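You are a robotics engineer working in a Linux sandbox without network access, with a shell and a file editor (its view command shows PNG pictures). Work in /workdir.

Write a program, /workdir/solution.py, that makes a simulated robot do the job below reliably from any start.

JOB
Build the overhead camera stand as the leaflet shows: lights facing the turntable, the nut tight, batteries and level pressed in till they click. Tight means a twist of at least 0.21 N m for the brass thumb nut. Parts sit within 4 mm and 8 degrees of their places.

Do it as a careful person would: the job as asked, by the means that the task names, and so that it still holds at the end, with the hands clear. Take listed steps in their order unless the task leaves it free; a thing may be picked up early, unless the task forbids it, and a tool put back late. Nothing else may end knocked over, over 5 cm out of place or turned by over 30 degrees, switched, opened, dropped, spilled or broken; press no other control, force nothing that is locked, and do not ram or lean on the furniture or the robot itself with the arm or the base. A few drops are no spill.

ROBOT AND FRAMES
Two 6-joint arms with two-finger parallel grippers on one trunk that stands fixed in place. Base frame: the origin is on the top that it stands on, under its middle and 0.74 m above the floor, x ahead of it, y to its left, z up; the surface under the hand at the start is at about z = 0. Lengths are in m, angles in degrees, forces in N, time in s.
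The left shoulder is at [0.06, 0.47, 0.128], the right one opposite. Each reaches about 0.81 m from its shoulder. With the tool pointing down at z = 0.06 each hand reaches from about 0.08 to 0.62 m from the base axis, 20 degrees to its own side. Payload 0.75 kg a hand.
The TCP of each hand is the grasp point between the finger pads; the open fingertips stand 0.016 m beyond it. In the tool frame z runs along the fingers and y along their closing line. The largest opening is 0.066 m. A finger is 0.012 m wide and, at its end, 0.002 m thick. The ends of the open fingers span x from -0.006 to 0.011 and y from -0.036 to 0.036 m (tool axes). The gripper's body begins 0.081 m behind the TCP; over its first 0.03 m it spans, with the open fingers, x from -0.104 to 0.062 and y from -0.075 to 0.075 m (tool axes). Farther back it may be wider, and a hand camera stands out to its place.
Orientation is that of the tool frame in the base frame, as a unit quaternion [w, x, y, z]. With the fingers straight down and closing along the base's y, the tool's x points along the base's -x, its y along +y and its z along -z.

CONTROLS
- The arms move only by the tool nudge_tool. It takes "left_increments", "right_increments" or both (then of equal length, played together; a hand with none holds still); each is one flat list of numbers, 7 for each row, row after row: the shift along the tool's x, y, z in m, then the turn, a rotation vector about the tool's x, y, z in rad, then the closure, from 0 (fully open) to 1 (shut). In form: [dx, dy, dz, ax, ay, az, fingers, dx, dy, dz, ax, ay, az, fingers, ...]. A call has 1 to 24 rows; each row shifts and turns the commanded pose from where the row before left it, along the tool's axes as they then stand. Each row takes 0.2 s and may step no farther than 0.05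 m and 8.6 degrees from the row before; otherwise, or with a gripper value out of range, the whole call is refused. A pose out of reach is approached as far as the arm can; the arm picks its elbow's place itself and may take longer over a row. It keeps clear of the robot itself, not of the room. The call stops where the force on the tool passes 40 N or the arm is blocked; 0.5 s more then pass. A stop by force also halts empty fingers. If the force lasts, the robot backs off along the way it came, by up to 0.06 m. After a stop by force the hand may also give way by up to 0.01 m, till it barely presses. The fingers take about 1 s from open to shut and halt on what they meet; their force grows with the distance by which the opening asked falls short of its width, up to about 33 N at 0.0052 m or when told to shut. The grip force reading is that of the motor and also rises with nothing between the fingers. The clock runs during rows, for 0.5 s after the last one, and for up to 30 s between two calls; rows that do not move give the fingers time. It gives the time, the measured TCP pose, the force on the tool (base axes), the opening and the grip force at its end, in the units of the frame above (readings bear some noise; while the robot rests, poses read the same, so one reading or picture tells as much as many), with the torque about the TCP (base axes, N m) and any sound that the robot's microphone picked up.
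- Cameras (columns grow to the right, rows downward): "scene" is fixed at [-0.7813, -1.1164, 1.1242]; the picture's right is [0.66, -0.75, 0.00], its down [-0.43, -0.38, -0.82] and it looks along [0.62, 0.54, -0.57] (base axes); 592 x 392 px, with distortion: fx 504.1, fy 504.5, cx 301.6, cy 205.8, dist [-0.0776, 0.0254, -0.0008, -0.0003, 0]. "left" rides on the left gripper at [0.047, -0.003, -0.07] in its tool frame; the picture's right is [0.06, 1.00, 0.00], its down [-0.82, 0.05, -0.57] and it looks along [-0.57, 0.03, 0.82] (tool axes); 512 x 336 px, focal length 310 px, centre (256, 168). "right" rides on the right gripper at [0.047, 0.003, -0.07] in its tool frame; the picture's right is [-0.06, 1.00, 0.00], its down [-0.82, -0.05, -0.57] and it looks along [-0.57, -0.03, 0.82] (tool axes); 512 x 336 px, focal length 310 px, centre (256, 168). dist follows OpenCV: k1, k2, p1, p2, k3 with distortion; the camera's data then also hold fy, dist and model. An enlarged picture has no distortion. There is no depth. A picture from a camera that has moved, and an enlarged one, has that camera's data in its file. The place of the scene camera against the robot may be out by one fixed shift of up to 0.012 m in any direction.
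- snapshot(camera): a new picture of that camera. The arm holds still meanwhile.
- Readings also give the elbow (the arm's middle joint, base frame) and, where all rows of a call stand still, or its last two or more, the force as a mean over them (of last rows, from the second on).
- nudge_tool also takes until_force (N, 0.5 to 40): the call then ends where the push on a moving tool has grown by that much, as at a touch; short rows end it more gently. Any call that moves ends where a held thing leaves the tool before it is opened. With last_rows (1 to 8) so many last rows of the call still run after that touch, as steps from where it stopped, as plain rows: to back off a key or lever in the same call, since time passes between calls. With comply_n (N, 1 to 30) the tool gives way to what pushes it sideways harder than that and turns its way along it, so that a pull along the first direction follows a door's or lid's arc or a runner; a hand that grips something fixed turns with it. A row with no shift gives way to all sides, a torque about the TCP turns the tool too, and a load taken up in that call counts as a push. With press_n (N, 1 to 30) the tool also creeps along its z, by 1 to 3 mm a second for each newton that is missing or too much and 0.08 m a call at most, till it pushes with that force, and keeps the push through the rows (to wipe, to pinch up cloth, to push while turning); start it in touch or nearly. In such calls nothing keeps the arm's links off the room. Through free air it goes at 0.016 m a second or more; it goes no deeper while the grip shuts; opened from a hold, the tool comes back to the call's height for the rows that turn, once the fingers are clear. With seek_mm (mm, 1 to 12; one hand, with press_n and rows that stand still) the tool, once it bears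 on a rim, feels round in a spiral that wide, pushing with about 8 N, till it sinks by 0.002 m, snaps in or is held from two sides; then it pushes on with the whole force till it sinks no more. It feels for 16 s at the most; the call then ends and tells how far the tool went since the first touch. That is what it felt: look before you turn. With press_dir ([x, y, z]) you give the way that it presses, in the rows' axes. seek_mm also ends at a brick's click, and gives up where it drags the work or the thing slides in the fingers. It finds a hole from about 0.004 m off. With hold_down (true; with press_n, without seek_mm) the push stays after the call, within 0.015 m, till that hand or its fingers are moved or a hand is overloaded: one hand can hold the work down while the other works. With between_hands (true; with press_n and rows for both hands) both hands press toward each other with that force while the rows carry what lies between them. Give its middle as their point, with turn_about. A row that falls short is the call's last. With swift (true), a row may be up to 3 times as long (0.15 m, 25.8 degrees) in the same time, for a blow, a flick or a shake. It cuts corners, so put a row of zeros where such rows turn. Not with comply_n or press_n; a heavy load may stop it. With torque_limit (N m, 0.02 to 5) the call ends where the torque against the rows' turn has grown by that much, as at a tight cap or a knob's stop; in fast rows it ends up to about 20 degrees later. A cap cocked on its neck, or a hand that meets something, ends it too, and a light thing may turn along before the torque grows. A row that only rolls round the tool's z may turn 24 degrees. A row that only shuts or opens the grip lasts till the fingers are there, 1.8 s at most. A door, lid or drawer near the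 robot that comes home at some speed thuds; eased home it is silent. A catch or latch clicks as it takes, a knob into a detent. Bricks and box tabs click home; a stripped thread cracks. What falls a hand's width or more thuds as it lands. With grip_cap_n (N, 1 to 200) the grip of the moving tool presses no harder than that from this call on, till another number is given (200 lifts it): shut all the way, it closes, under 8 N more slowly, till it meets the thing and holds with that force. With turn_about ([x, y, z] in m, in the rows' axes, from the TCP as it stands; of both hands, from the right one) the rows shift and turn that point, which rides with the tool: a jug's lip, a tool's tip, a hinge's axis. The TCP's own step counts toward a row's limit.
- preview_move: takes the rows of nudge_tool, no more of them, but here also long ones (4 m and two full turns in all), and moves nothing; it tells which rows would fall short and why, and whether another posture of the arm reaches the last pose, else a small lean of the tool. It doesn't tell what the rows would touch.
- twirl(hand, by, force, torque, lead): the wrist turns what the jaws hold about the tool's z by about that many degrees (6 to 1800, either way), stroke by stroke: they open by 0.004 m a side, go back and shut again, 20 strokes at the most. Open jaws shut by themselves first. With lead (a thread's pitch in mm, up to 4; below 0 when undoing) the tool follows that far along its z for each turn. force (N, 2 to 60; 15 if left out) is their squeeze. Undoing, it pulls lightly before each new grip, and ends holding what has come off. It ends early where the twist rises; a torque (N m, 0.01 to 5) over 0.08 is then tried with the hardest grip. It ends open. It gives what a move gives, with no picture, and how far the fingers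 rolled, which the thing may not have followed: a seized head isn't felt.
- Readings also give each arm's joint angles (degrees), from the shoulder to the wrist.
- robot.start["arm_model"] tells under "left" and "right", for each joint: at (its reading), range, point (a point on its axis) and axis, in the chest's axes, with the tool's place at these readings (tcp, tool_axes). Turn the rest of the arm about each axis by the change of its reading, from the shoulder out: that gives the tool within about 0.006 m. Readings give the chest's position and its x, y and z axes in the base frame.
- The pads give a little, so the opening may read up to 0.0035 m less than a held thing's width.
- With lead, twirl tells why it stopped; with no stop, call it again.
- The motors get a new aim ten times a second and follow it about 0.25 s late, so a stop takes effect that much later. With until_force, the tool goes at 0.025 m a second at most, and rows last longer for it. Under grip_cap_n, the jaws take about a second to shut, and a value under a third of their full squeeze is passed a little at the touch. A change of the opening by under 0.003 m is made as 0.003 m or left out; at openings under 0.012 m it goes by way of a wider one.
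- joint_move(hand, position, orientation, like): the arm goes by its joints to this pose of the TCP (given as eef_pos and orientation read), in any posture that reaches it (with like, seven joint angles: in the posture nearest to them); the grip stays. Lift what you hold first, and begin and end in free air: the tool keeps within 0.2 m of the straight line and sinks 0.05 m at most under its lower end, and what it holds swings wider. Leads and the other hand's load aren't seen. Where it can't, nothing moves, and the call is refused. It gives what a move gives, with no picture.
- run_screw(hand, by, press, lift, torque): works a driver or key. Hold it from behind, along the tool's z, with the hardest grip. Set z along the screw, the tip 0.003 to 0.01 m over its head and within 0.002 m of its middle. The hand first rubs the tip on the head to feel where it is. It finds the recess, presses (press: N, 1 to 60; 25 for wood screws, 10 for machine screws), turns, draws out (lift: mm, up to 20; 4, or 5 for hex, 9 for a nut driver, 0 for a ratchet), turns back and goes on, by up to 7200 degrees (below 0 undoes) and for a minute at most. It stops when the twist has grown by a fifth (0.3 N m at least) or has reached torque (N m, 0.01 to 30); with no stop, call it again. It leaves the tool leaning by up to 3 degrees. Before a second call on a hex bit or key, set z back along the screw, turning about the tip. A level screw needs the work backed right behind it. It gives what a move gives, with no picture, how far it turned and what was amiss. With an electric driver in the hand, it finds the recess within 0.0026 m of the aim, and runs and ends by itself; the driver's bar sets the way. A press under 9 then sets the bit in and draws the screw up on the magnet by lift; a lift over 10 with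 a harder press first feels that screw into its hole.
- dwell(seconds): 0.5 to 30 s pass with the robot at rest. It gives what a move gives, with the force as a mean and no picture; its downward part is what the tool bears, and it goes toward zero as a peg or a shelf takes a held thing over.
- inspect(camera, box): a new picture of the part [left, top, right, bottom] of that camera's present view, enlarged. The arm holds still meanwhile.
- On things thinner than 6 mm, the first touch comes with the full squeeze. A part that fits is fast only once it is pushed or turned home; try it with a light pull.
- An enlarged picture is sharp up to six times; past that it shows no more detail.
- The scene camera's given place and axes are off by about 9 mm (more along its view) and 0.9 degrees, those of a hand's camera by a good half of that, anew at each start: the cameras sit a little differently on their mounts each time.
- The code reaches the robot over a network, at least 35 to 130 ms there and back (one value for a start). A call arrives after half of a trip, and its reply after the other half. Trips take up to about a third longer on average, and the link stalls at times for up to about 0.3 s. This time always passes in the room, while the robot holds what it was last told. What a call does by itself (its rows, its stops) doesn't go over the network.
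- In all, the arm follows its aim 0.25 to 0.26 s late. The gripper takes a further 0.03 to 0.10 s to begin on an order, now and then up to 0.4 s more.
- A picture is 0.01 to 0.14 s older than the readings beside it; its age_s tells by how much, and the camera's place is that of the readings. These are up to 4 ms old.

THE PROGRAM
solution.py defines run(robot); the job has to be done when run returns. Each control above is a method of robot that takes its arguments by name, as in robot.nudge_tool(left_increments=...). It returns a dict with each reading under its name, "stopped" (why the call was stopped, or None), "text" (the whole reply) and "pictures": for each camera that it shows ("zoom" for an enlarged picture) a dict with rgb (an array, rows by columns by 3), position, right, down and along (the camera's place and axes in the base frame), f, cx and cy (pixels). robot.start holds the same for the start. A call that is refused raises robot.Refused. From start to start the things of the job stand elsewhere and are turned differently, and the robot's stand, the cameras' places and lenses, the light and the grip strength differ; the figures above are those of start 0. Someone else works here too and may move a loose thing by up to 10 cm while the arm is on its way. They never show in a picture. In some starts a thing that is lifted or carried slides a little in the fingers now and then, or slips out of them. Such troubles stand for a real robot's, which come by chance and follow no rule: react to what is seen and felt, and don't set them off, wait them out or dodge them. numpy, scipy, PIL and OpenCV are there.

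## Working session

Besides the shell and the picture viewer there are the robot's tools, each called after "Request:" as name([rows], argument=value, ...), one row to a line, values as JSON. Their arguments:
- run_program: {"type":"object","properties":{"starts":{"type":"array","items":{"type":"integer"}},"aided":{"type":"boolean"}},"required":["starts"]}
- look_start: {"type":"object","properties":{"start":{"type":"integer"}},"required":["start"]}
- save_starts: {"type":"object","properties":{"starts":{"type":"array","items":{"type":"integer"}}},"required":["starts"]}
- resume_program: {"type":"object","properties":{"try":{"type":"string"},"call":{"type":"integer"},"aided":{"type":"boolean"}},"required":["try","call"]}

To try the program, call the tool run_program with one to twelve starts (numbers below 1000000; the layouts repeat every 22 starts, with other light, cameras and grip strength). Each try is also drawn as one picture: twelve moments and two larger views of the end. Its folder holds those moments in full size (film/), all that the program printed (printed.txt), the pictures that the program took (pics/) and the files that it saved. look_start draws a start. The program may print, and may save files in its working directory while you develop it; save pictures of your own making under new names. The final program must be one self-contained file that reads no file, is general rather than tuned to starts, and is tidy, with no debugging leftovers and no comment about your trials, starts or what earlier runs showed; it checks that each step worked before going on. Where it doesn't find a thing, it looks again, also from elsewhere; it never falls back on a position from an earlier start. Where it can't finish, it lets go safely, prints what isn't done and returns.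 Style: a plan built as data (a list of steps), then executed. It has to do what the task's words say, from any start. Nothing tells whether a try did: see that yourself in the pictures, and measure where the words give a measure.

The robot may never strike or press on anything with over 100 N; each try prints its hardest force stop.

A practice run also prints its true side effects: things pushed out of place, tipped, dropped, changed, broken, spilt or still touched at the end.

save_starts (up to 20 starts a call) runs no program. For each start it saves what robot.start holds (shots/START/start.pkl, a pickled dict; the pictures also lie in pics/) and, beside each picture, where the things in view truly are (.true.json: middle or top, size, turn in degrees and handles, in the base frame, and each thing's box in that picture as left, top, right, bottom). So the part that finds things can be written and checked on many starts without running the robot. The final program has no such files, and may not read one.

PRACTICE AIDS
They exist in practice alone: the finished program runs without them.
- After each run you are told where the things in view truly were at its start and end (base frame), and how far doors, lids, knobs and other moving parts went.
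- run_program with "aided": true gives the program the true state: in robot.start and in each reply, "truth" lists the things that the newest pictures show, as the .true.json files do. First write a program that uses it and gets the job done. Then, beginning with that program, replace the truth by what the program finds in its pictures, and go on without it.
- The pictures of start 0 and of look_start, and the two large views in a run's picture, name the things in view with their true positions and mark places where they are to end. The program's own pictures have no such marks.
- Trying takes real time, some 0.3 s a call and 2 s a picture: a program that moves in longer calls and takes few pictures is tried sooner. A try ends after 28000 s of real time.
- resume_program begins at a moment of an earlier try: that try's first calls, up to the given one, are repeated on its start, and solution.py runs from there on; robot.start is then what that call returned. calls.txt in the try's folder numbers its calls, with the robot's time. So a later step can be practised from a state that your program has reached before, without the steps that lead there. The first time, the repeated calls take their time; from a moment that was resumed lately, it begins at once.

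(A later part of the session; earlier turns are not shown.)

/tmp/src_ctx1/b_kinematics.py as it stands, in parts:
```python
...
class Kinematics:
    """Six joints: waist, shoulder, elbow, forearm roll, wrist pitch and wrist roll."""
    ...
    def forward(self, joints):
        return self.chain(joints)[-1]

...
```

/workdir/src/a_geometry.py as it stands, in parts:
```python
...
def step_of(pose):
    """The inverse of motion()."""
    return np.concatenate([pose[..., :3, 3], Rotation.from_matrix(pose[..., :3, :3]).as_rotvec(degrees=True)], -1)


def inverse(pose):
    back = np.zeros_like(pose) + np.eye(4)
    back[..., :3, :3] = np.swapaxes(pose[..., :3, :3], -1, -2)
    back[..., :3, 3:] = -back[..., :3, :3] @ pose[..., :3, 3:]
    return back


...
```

Request:
run_program(starts=[11,4], aided=true)

```text
start 11: the program ran to its end; ended at 438 s after 400 calls; force stops 0; side effects: none; picture: runs/011_start11/film.png
truly, at the start (base frame, m): stand base middle [0.267, 0.03, 0.031], turned -90.0 degrees; turntable middle [0.245, -0.23, 0.014], turned -97.0 degrees; camera column middle [0.291, 0.384, 0.1], turned -84.0 degrees; camera arm middle [0.089, 0.269, 0.009], turned 2.0 degrees; small camera middle [0.418, -0.253, 0.025], turned -176.0 degrees; light post middle [0.236, 0.379, 0.046], turned -84.0 degrees; panel light middle [0.171, 0.293, 0.025], turned -85.0 degrees; daylight diffuser middle [0.272, -0.424, 0.038], turned -59.0 degrees; light post middle [0.346, 0.39, 0.046], turned -84.0 degrees; panel light middle [0.422, 0.268, 0.025], turned 146.0 degrees; daylight diffuser middle [0.31, -0.402, 0.038], turned -59.0 degrees; white bounce card middle [0.348, -0.38, 0.049], turned -59.0 degrees; black bounce card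 middle [0.386, -0.357, 0.049], turned -59.0 degrees; brass thumb nut middle [0.037, -0.306, 0.008], turned -180.0 degrees; bubble level middle [0.092, -0.23, 0.008], turned -6.0 degrees; light battery middle [0.277, 0.248, 0.007], turned -76.0 degrees
truly, at the end (base frame, m): stand base middle [0.267, 0.03, 0.031], turned -90.0 degrees; turntable middle [0.245, -0.23, 0.014], turned -97.0 degrees; camera column middle [0.291, 0.384, 0.1], turned -84.0 degrees; camera arm middle [0.089, 0.269, 0.009], turned 2.0 degrees; small camera middle [0.418, -0.253, 0.025], turned -176.0 degrees; light post middle [0.236, 0.379, 0.046], turned -84.0 degrees; panel light middle [0.171, 0.293, 0.025], turned -85.0 degrees; daylight diffuser middle [0.272, -0.424, 0.038], turned -59.0 degrees; light post middle [0.346, 0.39, 0.046], turned -84.0 degrees; panel light middle [0.422, 0.268, 0.025], turned 146.0 degrees; daylight diffuser middle [0.31, -0.402, 0.038], turned -59.0 degrees; white bounce card middle [0.348, -0.38, 0.049], turned -59.0 degrees; black bounce card middle [0.386, -0.357, 0.049], turned -59.0 degrees; brass thumb nut middle [0.037, -0.306, 0.008], turned -180.0 degrees; bubble level middle [0.092, -0.23, 0.008], turned -6.0 degrees; light battery middle [0.277, 0.248, 0.007], turned -76.0 degrees

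start 4: the program ran to its end; ended at 418 s after 400 calls; force stops 0; side effects: none; picture: runs/011_start4/film.png
truly, at the start (base frame, m): stand base middle [0.318, 0.18, 0.031], turned -90.0 degrees; turntable middle [0.196, -0.046, 0.014], turned -177.0 degrees; camera column middle [0.225, 0.619, 0.1], turned -91.0 degrees; camera arm middle [0.306, 0.412, 0.009], turned -99.0 degrees; small camera middle [0.477, 0.078, 0.025], turned -170.0 degrees; light post middle [0.17, 0.62, 0.046], turned -91.0 degrees; panel light middle [0.403, 0.601, 0.025], turned -22.0 degrees; daylight diffuser middle [0.265, -0.231, 0.038], turned -79.0 degrees; light post middle [0.28, 0.618, 0.046], turned -91.0 degrees; panel light middle [0.417, 0.505, 0.025], turned 166.0 degrees; daylight diffuser middle [0.309, -0.223, 0.038], turned -79.0 degrees; white bounce card middle [0.352, -0.214, 0.049], turned -79.0 degrees; black bounce card middle [0.395, -0.206, 0.049], turned -79.0 degrees; brass thumb nut middle [0.537, -0.078, 0.008], turned -84.0 degrees; bubble level middle [0.5, -0.199, 0.008], turned -41.0 degrees; light battery middle [0.211, 0.514, 0.007], turned -177.0 degrees
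truly, at the end (base frame, m): stand base middle [0.318, 0.18, 0.031], turned -90.0 degrees; turntable middle [0.196, -0.046, 0.014], turned -177.0 degrees; camera column middle [0.225, 0.619, 0.1], turned -91.0 degrees; camera arm middle [0.306, 0.412, 0.009], turned -99.0 degrees; small camera middle [0.477, 0.078, 0.025], turned -170.0 degrees; light post middle [0.17, 0.62, 0.046], turned -91.0 degrees; panel light middle [0.403, 0.601, 0.025], turned -22.0 degrees; daylight diffuser middle [0.265, -0.231, 0.038], turned -79.0 degrees; light post middle [0.28, 0.618, 0.046], turned -91.0 degrees; panel light middle [0.417, 0.505, 0.025], turned 166.0 degrees; daylight diffuser middle [0.309, -0.223, 0.038], turned -79.0 degrees; white bounce card middle [0.352, -0.214, 0.049], turned -79.0 degrees; brass thumb nut middle [0.537, -0.078, 0.008], turned -84.0 degrees; bubble level middle [0.5, -0.199, 0.008], turned -41.0 degrees; light battery middle [0.211, 0.514, 0.007], turned -177.0 degrees; light battery middle [0.056, 0.302, 0.007], turned 100.0 degrees
```

View /workdir/start0/pics/000_scene.png

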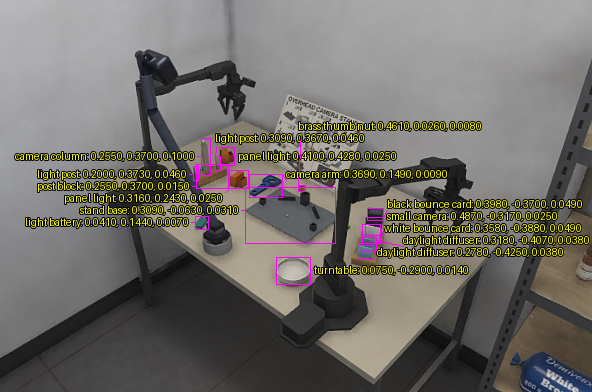

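```bash
cd /workdir; cat > /tmp/id1.py <<'EOF'
import pickle,numpy as np
import matplotlib
np.set_printoptions(precision=2,suppress=True,linewidth=200)
EOF
python -c "import matplotlib" 2>&1; cat > /tmp/id1.py <<'EOF'
import pickle,numpy as np,cv2
np.set_printoptions(precision=2,suppress=True,linewidth=200)
W=330;H=260
M=np.full((2*H*2,3*W,3),255,np.uint8)
cols=[(255,0,0),(0,160,0),(0,0,255),(200,0,200),(0,170,170),(0,0,0)]
for r,s in enumerate((11,4)):
    q,R=pickle.load(open(f'/workdir/runs/011_start{s}/ident.pkl','rb'))
    print(s,q)
    for j in range(6):
        rows=[x for x in R if x[0]==f'ramp{j}']
        c=np.array([x[1][-1][j] for x in rows]); m=np.array([x[2] for x in rows])
        x0=(j%3)*W; y0=(r*2+j//3)*H
        cv2.rectangle(M,(x0,y0),(x0+W,y0+H),(0,0,0))
        def P(i,v): return (int(x0+10+i*(W-20)/len(c)),int(y0+H/2-v*75))
        for i in range(len(c)-1):
            cv2.line(M,P(i,c[i]),P(i+1,c[i+1]),(150,150,150))
            for k in range(6): cv2.line(M,P(i,m[i,k]-(m[0,k] if k!=j else 0)),P(i+1,m[i+1,k]-(m[0,k] if k!=j else 0)),cols[k],2 if k==j else 1)
        cv2.putText(M,f'{s} j{j}',(x0+5,y0+15),0,.5,(0,0,0))
    for tag in dict.fromkeys(x[0] for x in R):
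        if tag.startswith('prof') or tag.startswith('rest'):
            e=np.array([x[2]-x[1][-1] for x in R if x[0]==tag])
            print(tag,'mean',e.mean(0),'sd',e.std(0))
cv2.imwrite('/workdir/pics/id.png',M[...,::-1])
EOF
python /tmp/id1.py
```

```text
Traceback (most recent call last):
  File "<string>", line 1, in <module>
    import matplotlib
ModuleNotFoundError: No module named 'matplotlib'
11 [57.15 12.82 74.13 -4.46 78.72 17.47]
profa mean [ 0.02 -0.02  0.94 -0.2  -0.21  0.61] sd [0.21 0.32 0.49 0.11 0.35 0.22]
resta mean [-0.22 -0.33  1.71 -0.1  -0.79  0.34] sd [0.02 0.01 0.07 0.01 0.06 0.04]
profb mean [-0.09 -0.1   1.05 -0.17 -0.23  0.62] sd [0.08 0.19 0.22 0.11 0.17 0.14]
restb mean [-0.09  0.22  0.71 -0.01 -0.08  0.34] sd [0.01 0.01 0.05 0.   0.04 0.02]
profc mean [-0.11 -0.22  1.24 -0.16 -0.41  0.57] sd [0.1  0.16 0.22 0.2  0.17 0.18]
restc mean [-0.06 -0.31  1.54 -0.28 -0.43  0.77] sd [0.02 0.04 0.11 0.05 0.11 0.02]
profd mean [-0.19 -0.2   1.24 -0.12 -0.31  0.58] sd [0.08 0.13 0.22 0.12 0.18 0.08]
restd mean [-0.15 -0.15  1.49  0.04 -0.29  0.67] sd [0.01 0.01 0.01 0.01 0.02 0.06]
profe mean [-0.13 -0.08  1.05 -0.09 -0.35  0.62] sd [0.11 0.32 0.48 0.1  0.29 0.2 ]
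reste mean [-0.24  0.07  1.19 -0.03 -0.61  0.26] sd [0.02 0.04 0.05 0.01 0.07 0.05]
proff mean [-0.16  0.01  1.3  -0.05 -0.22  0.43] sd [0.12 0.16 0.26 0.1  0.27 0.12]
restf mean [-0.1   0.12  1.38 -0.06 -0.31  0.43] sd [0.01 0.02 0.06 0.   0.04 0.01]
profg mean [-0.01  0.23  1.81 -0.04 -0.41  0.1 ] sd [0.14 0.26 0.25 0.08 0.17 0.12]
profh mean [-0.02  0.54  1.71  0.13 -0.47 -0.01] sd [0.15 0.29 0.39 0.11 0.24 0.16]
profi mean [-0.06  0.4   1.82  0.15 -0.6   0.01] sd [0.15 0.12 0.15 0.13 0.18 0.13]
4 [57.16 12.84 74.11 -4.46 78.73 17.48]
profa mean [-0.1   0.07  0.49 -0.14  0.16  0.45] sd [0.13 0.14 0.28 0.14 0.21 0.14]
resta mean [-0.03  0.33  0.17 -0.17  0.42  0.42] sd [0.01 0.01 0.06 0.   0.05 0.01]
profb mean [-0.13 -0.02  0.86 -0.12 -0.14  0.43] sd [0.12 0.17 0.27 0.14 0.25 0.18]
restb mean [-0.03 -0.14  1.34 -0.22 -0.4   0.46] sd [0.02 0.03 0.03 0.04 0.04 0.08]
profc mean [-0.15 -0.15  1.2  -0.1  -0.42  0.57] sd [0.04 0.13 0.2  0.11 0.17 0.08]
restc mean [-0.19 -0.28  1.4  -0.02 -0.6   0.62] sd [0.01 0.04 0.04 0.01 0.07 0.01]
profd mean [-0.12 -0.22  1.37 -0.13 -0.54  0.68] sd [0.1  0.11 0.17 0.11 0.16 0.17]
restd mean [-0.04 -0.1   1.35 -0.19 -0.5   0.49] sd [0.01 0.01 0.03 0.03 0.04 0.01]
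profe mean [-0.1  -0.28  1.33 -0.06 -0.32  0.6 ] sd [0.08 0.16 0.18 0.05 0.16 0.14]
reste mean [-0.1   0.01  1.21  0.03 -0.29  0.48] sd [0.01 0.09 0.06 0.03 0.07 0.01]
proff mean [-0.18 -0.1   1.5  -0.07 -0.39  0.54] sd [0.11 0.18 0.16 0.13 0.22 0.16]
restf mean [ 0.1  -0.02  1.41 -0.36 -0.19  0.65] sd [0.01 0.06 0.07 0.01 0.09 0.01]
profg mean [ 0.07  0.24  1.71  0.05 -0.37  0.16] sd [0.07 0.15 0.13 0.07 0.15 0.08]
profh mean [-0.12  0.4   1.76  0.17 -0.58 -0.02] sd [0.14 0.14 0.22 0.12 0.15 0.17]
profi mean [ 0.04  0.36  1.94  0.16 -0.57  0.11] sd [0.09 0.1  0.15 0.1  0.14 0.09]
```

View /workdir/pics/id.png

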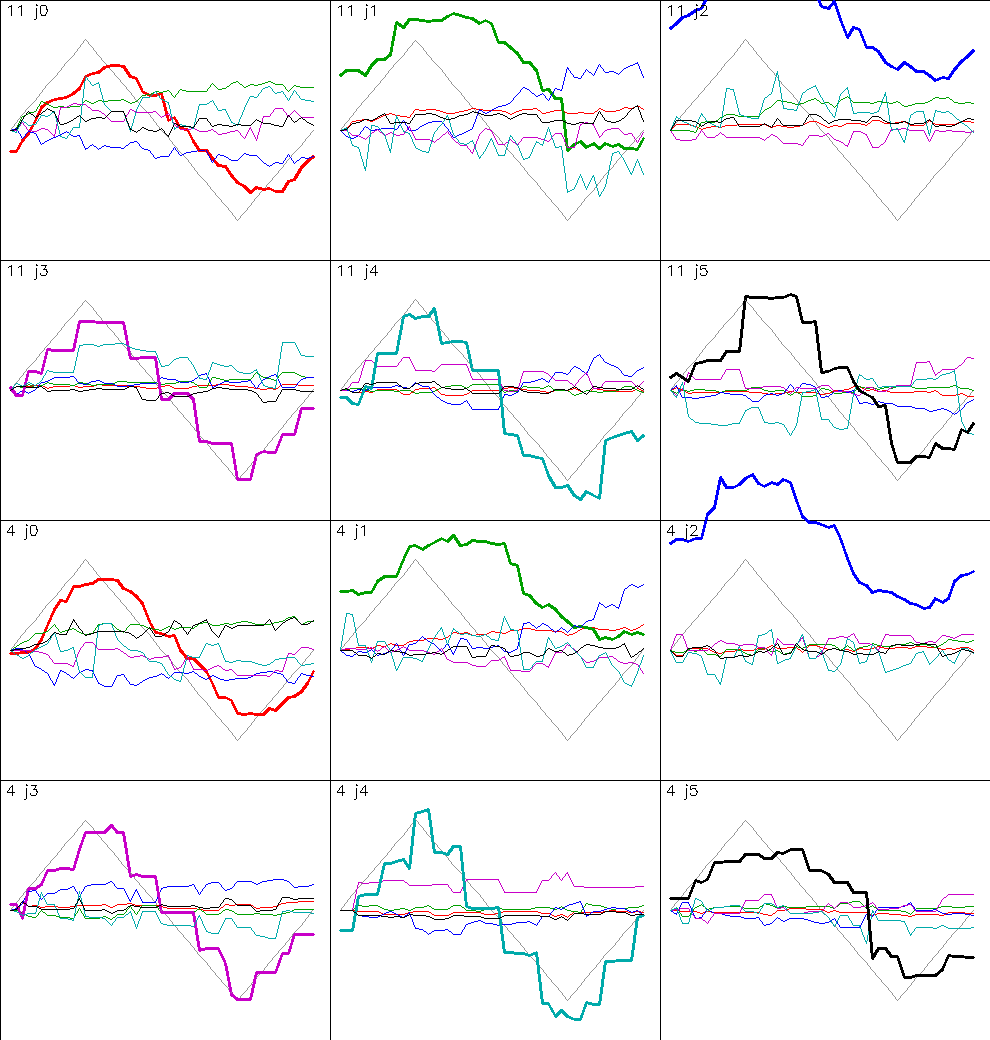

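```bash
cd /workdir; cat > /tmp/id2.py <<'EOF'
import sys; sys.path.insert(0,'/workdir/tools')
from core import *
st=pickle.load(open('/workdir/shots/11/start.pkl','rb')); K=Kinematics(st,'right')
for s in (11,4):
    q,R=pickle.load(open(f'/workdir/runs/011_start{s}/ident.pkl','rb'))
    for tag in dict.fromkeys(x[0] for x in R):
        if tag.startswith('prof'):
            e=np.array([np.r_[(K.forward(q+x[2])-K.forward(q+x[1][-1]))[:3,3], step_of(inverse(K.forward(q+x[1][-1]))@K.forward(q+x[2]))[3:]] for x in R if x[0]==tag])
            print(s,tag,'mean',e.mean(0),'sd',e.std(0))
    for j in (3,4,5):
        rows=[x for x in R if x[0]==f'ramp{j}']
        print(j,np.array([x[2][j] for x in rows]))
    rows=[x for x in R if x[0]=='ramp4']
    for x in rows[:30]: print(x[1][-1][4].round(1),(K.forward(q+x[2])-K.forward(q))[:3,3],x[2],x[4],x[5])
EOF
OMP_NUM_THREADS=1 python /tmp/id2.py
```

```text
11 profa mean [-0.81 -2.21 -5.31  0.39  0.62  0.48] sd [1.67 0.99 0.88 0.07 0.17 0.06]
11 profb mean [-0.38 -3.01 -5.27  0.39  0.63  0.6 ] sd [0.55 0.61 1.61 0.09 0.17 0.12]
11 profc mean [-0.41 -3.23 -5.33  0.35  0.54  0.56] sd [0.44 0.64 0.58 0.18 0.13 0.12]
11 profd mean [-0.1  -3.8  -5.65  0.37  0.67  0.66] sd [0.41 0.72 0.96 0.13 0.14 0.11]
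11 profe mean [-0.08 -2.7  -5.41  0.29  0.57  0.66] sd [1.04 1.33 1.12 0.1  0.15 0.09]
11 proff mean [-0.59 -3.66 -7.81  0.4   1.03  0.48] sd [0.69 0.52 1.87 0.13 0.26 0.17]
11 profg mean [ -1.97  -3.49 -12.56   0.5    1.55  -0.05] sd [1.41 1.24 1.08 0.1  0.19 0.07]
11 profh mean [ -1.9   -2.39 -14.42   0.38   1.74  -0.14] sd [1.22 1.41 1.01 0.09 0.14 0.1 ]
11 profi mean [ -1.76  -2.64 -13.85   0.33   1.59  -0.07] sd [1.14 1.01 0.89 0.13 0.17 0.1 ]
3 [ 0.03 -0.07 -0.07  0.25  0.25  0.23  0.54  0.53  0.53  0.53  0.53  0.91  0.91  0.91  0.9   0.91  0.91  0.91  0.91  0.42  0.42  0.44  0.44  0.44 -0.13 -0.13 -0.05 -0.05 -0.05 -0.13 -0.69 -0.69 -0.71
 -0.71 -0.71 -0.71 -1.2  -1.2  -1.19 -0.86 -0.83 -0.83 -0.83 -0.59 -0.59 -0.59 -0.24 -0.24 -0.24]
4 [-0.1  -0.1  -0.18 -0.2   0.04  0.01  0.49  0.49  0.49  0.48  0.98  1.    0.95  0.98  0.98  1.08  0.62  0.64  0.64  0.64  0.63  0.25  0.25  0.25  0.25  0.25 -0.58 -0.59 -0.61 -0.88 -0.88 -0.9  -0.91
 -1.15 -1.3  -1.3  -1.28 -1.41 -1.46 -1.35 -1.41 -1.44 -0.67 -0.64 -0.61 -0.57 -0.55 -0.68 -0.61]
5 [ 0.17  0.22  0.16  0.12  0.36  0.36  0.39  0.39  0.4   0.51  0.51  0.51  1.25  1.23  1.23  1.23  1.22  1.23  1.23  1.28  1.24  0.9   0.9   0.91  0.23  0.24  0.29  0.29  0.3   0.11 -0.01 -0.07 -0.1
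 -0.22 -0.21 -0.71 -0.97 -0.97 -0.97 -0.88 -0.88 -0.9  -0.71 -0.78 -0.78 -0.79 -0.52 -0.56 -0.45]
0.0 [ -1.8  -2.6 -10.8] [ 0.11  0.37  1.31 -0.24 -0.1   0.16] [0.5, 0.4, -1.2] [-0.06, 0.02, 0.02]
0.1 [ -1.9  -2.5 -10.8] [ 0.13  0.37  1.3  -0.25 -0.1   0.18] [0.5, 0.3, 0.1] [-0.1, 0.03, 0.03]
0.2 [ -1.7  -2.3 -10.8] [ 0.08  0.38  1.29 -0.15 -0.18  0.12] [2.4, 2.8, 2.3] [-0.06, 0.0, 0.02]
0.3 [ -1.7  -2.3 -10.9] [ 0.08  0.38  1.31 -0.15 -0.2   0.12] [1.7, 2.0, 1.1] [-0.03, 0.02, 0.0]
0.4 [ -3.   -2.4 -11. ] [0.09 0.37 1.3  0.14 0.04 0.24] [-0.3, 0.8, -0.2] [0.02, -0.06, -0.04]
0.5 [ -3.   -2.5 -11.1] [0.08 0.35 1.35 0.14 0.01 0.24] [1.1, 2.0, 1.8] [-0.07, -0.05, -0.09]
0.6 [ -3.9  -3.8 -11.5] [0.12 0.36 1.34 0.07 0.49 0.26] [-0.9, -1.4, -0.7] [0.06, 0.02, -0.05]
0.7 [ -3.9  -3.8 -11.5] [0.12 0.36 1.34 0.07 0.49 0.26] [-0.8, -1.3, -0.4] [0.05, 0.02, 0.0]
0.8 [ -3.9  -3.8 -11.5] [0.12 0.36 1.34 0.07 0.49 0.26] [0.6, 0.7, 0.4] [0.0, 0.03, -0.01]
0.9 [ -3.9  -3.9 -11.5] [0.11 0.34 1.37 0.07 0.48 0.26] [1.0, 0.3, 0.2] [-0.02, 0.03, -0.02]
1.0 [ -4.7  -5.3 -11.9] [0.06 0.37 1.34 0.19 0.98 0.18] [-2.3, -5.1, -1.8] [0.08, 0.0, -0.04]
1.1 [ -4.7  -5.3 -11.8] [0.06 0.37 1.32 0.19 1.   0.17] [-3.2, -3.5, -2.7] [0.05, -0.01, -0.02]
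1.2 [ -4.7  -5.5 -11.8] [0.12 0.32 1.41 0.01 0.95 0.25] [-0.9, -2.9, -1.6] [0.09, -0.03, -0.06]
1.1 [ -4.7  -5.4 -11.7] [0.13 0.33 1.36 0.01 0.98 0.26] [-0.5, -0.7, -1.5] [-0.04, 0.07, -0.02]
1.0 [ -4.7  -5.4 -11.7] [0.13 0.33 1.36 0.01 0.98 0.26] [-0.5, -2.4, -0.2] [-0.04, 0.05, 0.0]
0.9 [ -4.8  -5.3 -11.2] [0.15 0.34 1.25 0.01 1.08 0.27] [-4.0, -4.3, -2.4] [0.04, -0.01, -0.03]
0.8 [ -3.4  -3.9 -10.9] [0.06 0.4  1.17 0.09 0.62 0.19] [0.4, 1.0, 1.2] [0.0, 0.1, -0.04]
0.7 [ -3.3  -3.9 -10.8] [0.05 0.42 1.13 0.09 0.64 0.18] [-1.9, -2.5, -1.7] [0.02, 0.0, -0.02]
0.6 [ -3.2  -3.9 -10.8] [0.03 0.43 1.12 0.09 0.64 0.16] [0.7, -1.0, -0.1] [0.03, 0.04, 0.0]
0.5 [ -3.2  -3.9 -10.8] [0.03 0.43 1.12 0.09 0.64 0.16] [-1.1, -2.5, -0.5] [0.07, 0.02, 0.06]
0.4 [ -3.4  -4.  -10.8] [0.05 0.39 1.18 0.09 0.63 0.18] [-2.7, -5.9, -3.5] [0.07, 0.03, 0.05]
0.3 [ -2.3  -2.6 -10.2] [ 0.11  0.44  1.05 -0.1   0.25  0.12] [-0.1, -1.0, 1.0] [0.0, 0.1, 0.01]
0.2 [ -2.3  -2.6 -10.2] [ 0.11  0.44  1.05 -0.1   0.25  0.12] [-0.1, 0.1, 0.4] [0.01, 0.07, 0.05]
0.1 [ -2.3  -2.6 -10.2] [ 0.11  0.44  1.05 -0.1   0.25  0.12] [-0.3, -0.2, 0.7] [0.0, 0.06, 0.01]
0.0 [ -2.3  -2.6 -10.2] [ 0.11  0.44  1.05 -0.1   0.25  0.12] [-0.6, 0.2, 0.2] [-0.05, 0.05, 0.0]
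-0.1 [ -2.3  -2.6 -10.2] [ 0.11  0.44  1.05 -0.1   0.25  0.12] [-1.5, -2.2, -0.7] [0.01, -0.02, 0.03]
-0.2 [-1.  -1.  -9.8] [ 0.14  0.34  1.25 -0.26 -0.58  0.2 ] [1.4, 2.9, 2.3] [-0.05, 0.07, 0.02]
-0.3 [-1.  -0.9 -9.9] [ 0.15  0.36  1.24 -0.26 -0.59  0.21] [0.9, 2.1, 1.4] [-0.06, 0.07, 0.01]
-0.4 [ -0.9  -1.  -10. ] [ 0.13  0.35  1.27 -0.26 -0.61  0.19] [1.7, 2.4, 1.3] [-0.05, 0.07, 0.03]
-0.5 [ -1.3  -0.1 -11.2] [ 0.12  0.41  1.41 -0.   -0.88  0.14] [2.5, 3.5, 1.9] [-0.1, 0.01, -0.01]
4 profa mean [ 0.01 -2.38 -3.62  0.36  0.65  0.48] sd [0.66 0.75 0.98 0.11 0.11 0.08]
4 profb mean [-0.02 -2.72 -4.88  0.35  0.63  0.46] sd [0.65 0.56 0.87 0.09 0.16 0.11]
4 profc mean [-0.15 -3.05 -5.68  0.3   0.57  0.62] sd [0.42 0.41 0.57 0.13 0.11 0.09]
4 profd mean [-0.41 -3.19 -5.97  0.32  0.54  0.68] sd [0.56 0.42 0.26 0.08 0.11 0.14]
4 profe mean [-1.09 -3.62 -5.51  0.29  0.68  0.6 ] sd [0.72 0.71 0.72 0.04 0.12 0.16]
4 proff mean [-0.52 -4.02 -7.87  0.4   0.94  0.6 ] sd [0.73 0.43 1.86 0.14 0.28 0.11]
4 profg mean [ -2.67  -2.79 -12.05   0.39   1.53  -0.04] sd [0.57 0.74 1.11 0.08 0.14 0.05]
4 profh mean [ -1.37  -2.77 -13.46   0.31   1.55  -0.03] sd [1.18 0.42 1.5  0.13 0.23 0.14]
4 profi mean [ -2.76  -2.64 -14.27   0.32   1.7   -0.06] sd [0.52 0.48 1.18 0.09 0.11 0.05]
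3 [ 0.07  0.07 -0.11  0.29  0.29  0.34  0.53  0.53  0.55  0.55  0.54  0.81  1.03  1.03  1.03  1.03  1.13  1.03  1.03  0.44  0.47  0.45  0.45  0.45 -0.04 -0.03 -0.03 -0.03 -0.03 -0.03 -0.54 -0.51 -0.51
 -0.51 -0.71 -1.13 -1.19 -1.19 -1.19 -0.83 -0.83 -0.83 -0.84 -0.58 -0.58 -0.32 -0.33 -0.33 -0.33]
4 [-0.28 -0.28 -0.28  0.19  0.2   0.2   0.2   0.63  0.62  0.64  0.67  0.55  1.29  1.31  1.34  0.76  0.76  0.75  0.84  0.84  0.04  0.02  0.01  0.02  0.02  0.03 -0.56 -0.56 -0.58 -0.58 -0.6  -0.57 -1.25
 -1.25 -1.42 -1.34 -1.43 -1.46 -1.47 -1.23 -1.26 -1.26 -0.69 -0.68 -0.68 -0.68 -0.67 -0.1  -0.07]
5 [ 0.16  0.15  0.15  0.15  0.39  0.36  0.41  0.64  0.64  0.64  0.64  0.64  0.74  0.74  0.74  0.69  0.68  0.76  0.76  0.8   0.8   0.8   0.53  0.53  0.52  0.48  0.37  0.37  0.37  0.23  0.23  0.24 -0.65
 -0.51 -0.51 -0.62 -0.62 -0.9  -0.9  -0.88 -0.88 -0.88 -0.88 -0.8  -0.61 -0.62 -0.62 -0.63 -0.63]
0.0 [ -1.8  -2.4 -11.1] [ 0.16  0.34  1.43 -0.33 -0.28  0.22] [-0.2, 0.2, 0.0] [-0.01, 0.01, 0.06]
0.1 [ -1.8  -2.4 -11.1] [ 0.16  0.34  1.43 -0.33 -0.28  0.22] [0.3, -0.8, 1.2] [-0.06, 0.01, 0.04]
0.2 [ -1.8  -2.4 -11.1] [ 0.16  0.34  1.43 -0.33 -0.28  0.22] [0.2, 0.9, 1.2] [0.01, -0.01, 0.04]
0.3 [ -3.3  -2.9 -11.6] [0.13 0.4  1.35 0.03 0.19 0.15] [-1.1, -2.6, -2.0] [0.02, -0.05, -0.01]
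0.4 [ -3.4  -2.9 -11.5] [0.14 0.39 1.35 0.03 0.2  0.16] [-1.1, -1.9, -0.8] [0.03, -0.09, -0.02]
0.5 [ -3.3  -2.9 -11.5] [0.13 0.4  1.33 0.03 0.2  0.14] [-2.0, -1.2, -0.5] [0.01, -0.06, -0.01]
0.6 [ -3.3  -2.9 -11.5] [0.13 0.4  1.33 0.03 0.2  0.14] [-0.1, -1.0, 0.1] [-0.02, 0.01, -0.06]
0.7 [ -4.1  -4.4 -11.7] [0.1  0.35 1.38 0.07 0.63 0.14] [-2.8, -4.9, -2.5] [0.07, 0.03, -0.01]
0.8 [ -4.1  -4.5 -11.7] [0.1  0.33 1.41 0.07 0.62 0.13] [-1.2, -2.2, -2.2] [0.05, 0.01, 0.0]
0.9 [ -4.1  -4.4 -11.6] [0.1  0.35 1.36 0.07 0.64 0.13] [-2.0, -3.6, -1.1] [0.07, 0.03, 0.01]
1.0 [ -4.   -4.4 -11.5] [0.09 0.36 1.33 0.07 0.67 0.12] [-1.7, -3.0, -0.7] [0.06, 0.03, 0.0]
1.1 [ -3.9  -4.3 -11.5] [ 0.12  0.32  1.39 -0.01  0.55  0.16] [0.9, 1.6, 1.7] [-0.06, 0.11, 0.01]
1.2 [ -5.   -5.7 -11.1] [ 0.14  0.36  1.18 -0.    1.29  0.15] [-3.2, -4.7, -1.6] [0.09, 0.01, 0.01]
1.1 [ -5.   -5.7 -11. ] [0.14 0.37 1.16 0.   1.31 0.15] [-3.2, -4.1, -2.7] [0.02, -0.02, 0.0]
1.0 [ -4.9  -5.6 -10.9] [0.14 0.39 1.1  0.   1.34 0.14] [-1.7, -3.9, -2.4] [0.03, 0.01, -0.02]
0.9 [ -3.6  -4.4 -10.4] [0.08 0.35 1.15 0.01 0.76 0.1 ] [1.2, 1.4, 0.1] [0.01, 0.12, -0.01]
0.8 [ -3.6  -4.4 -10.4] [0.08 0.35 1.15 0.01 0.76 0.1 ] [0.9, 0.6, 0.7] [-0.05, 0.09, 0.01]
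0.7 [ -3.6  -4.4 -10.5] [0.08 0.35 1.17 0.01 0.75 0.1 ] [0.0, 0.4, 0.4] [-0.01, 0.09, 0.0]
0.6 [ -3.6  -4.4 -10.5] [ 0.12  0.4   1.1  -0.09  0.84  0.15] [-0.3, 0.5, 0.2] [-0.03, 0.07, -0.02]
0.5 [ -3.6  -4.4 -10.5] [ 0.12  0.4   1.1  -0.09  0.84  0.15] [-2.0, -2.9, -0.9] [0.04, 0.05, 0.0]
0.4 [ -3.   -2.2 -10.3] [0.13 0.33 1.24 0.08 0.04 0.14] [1.4, 3.5, 1.5] [-0.08, 0.0, -0.04]
0.3 [ -3.   -2.2 -10.4] [0.13 0.33 1.26 0.08 0.02 0.14] [1.0, 2.1, 1.4] [-0.13, 0.0, -0.02]
0.2 [ -3.   -2.3 -10.4] [0.12 0.32 1.28 0.08 0.01 0.13] [-0.7, 0.2, -0.9] [-0.06, -0.02, -0.02]
0.1 [ -2.8  -2.3 -10.4] [0.1  0.34 1.25 0.09 0.02 0.11] [0.7, 0.5, 0.9] [-0.06, 0.04, -0.02]
0.0 [ -2.8  -2.3 -10.4] [0.1  0.34 1.25 0.09 0.02 0.11] [-0.7, -2.6, -1.4] [0.02, 0.04, 0.01]
-0.1 [ -2.8  -2.2 -10.4] [0.11 0.36 1.23 0.08 0.03 0.11] [-1.2, -1.6, -0.7] [0.03, 0.05, -0.02]
-0.2 [-1.5 -0.7 -9.8] [ 0.14  0.34  1.24 -0.09 -0.56  0.15] [0.2, 0.8, 1.1] [-0.05, 0.09, -0.02]
-0.3 [-1.5 -0.7 -9.8] [ 0.14  0.34  1.24 -0.09 -0.56  0.15] [1.3, 1.0, 1.1] [-0.08, 0.08, 0.05]
-0.4 [-1.5 -0.7 -9.9] [ 0.14  0.34  1.25 -0.1  -0.58  0.15] [0.8, 0.0, 1.8] [-0.03, 0.12, 0.0]
-0.5 [-1.5 -0.7 -9.9] [ 0.14  0.34  1.25 -0.1  -0.58  0.15] [0.9, 0.6, 0.9] [-0.05, 0.11, 0.0]
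```

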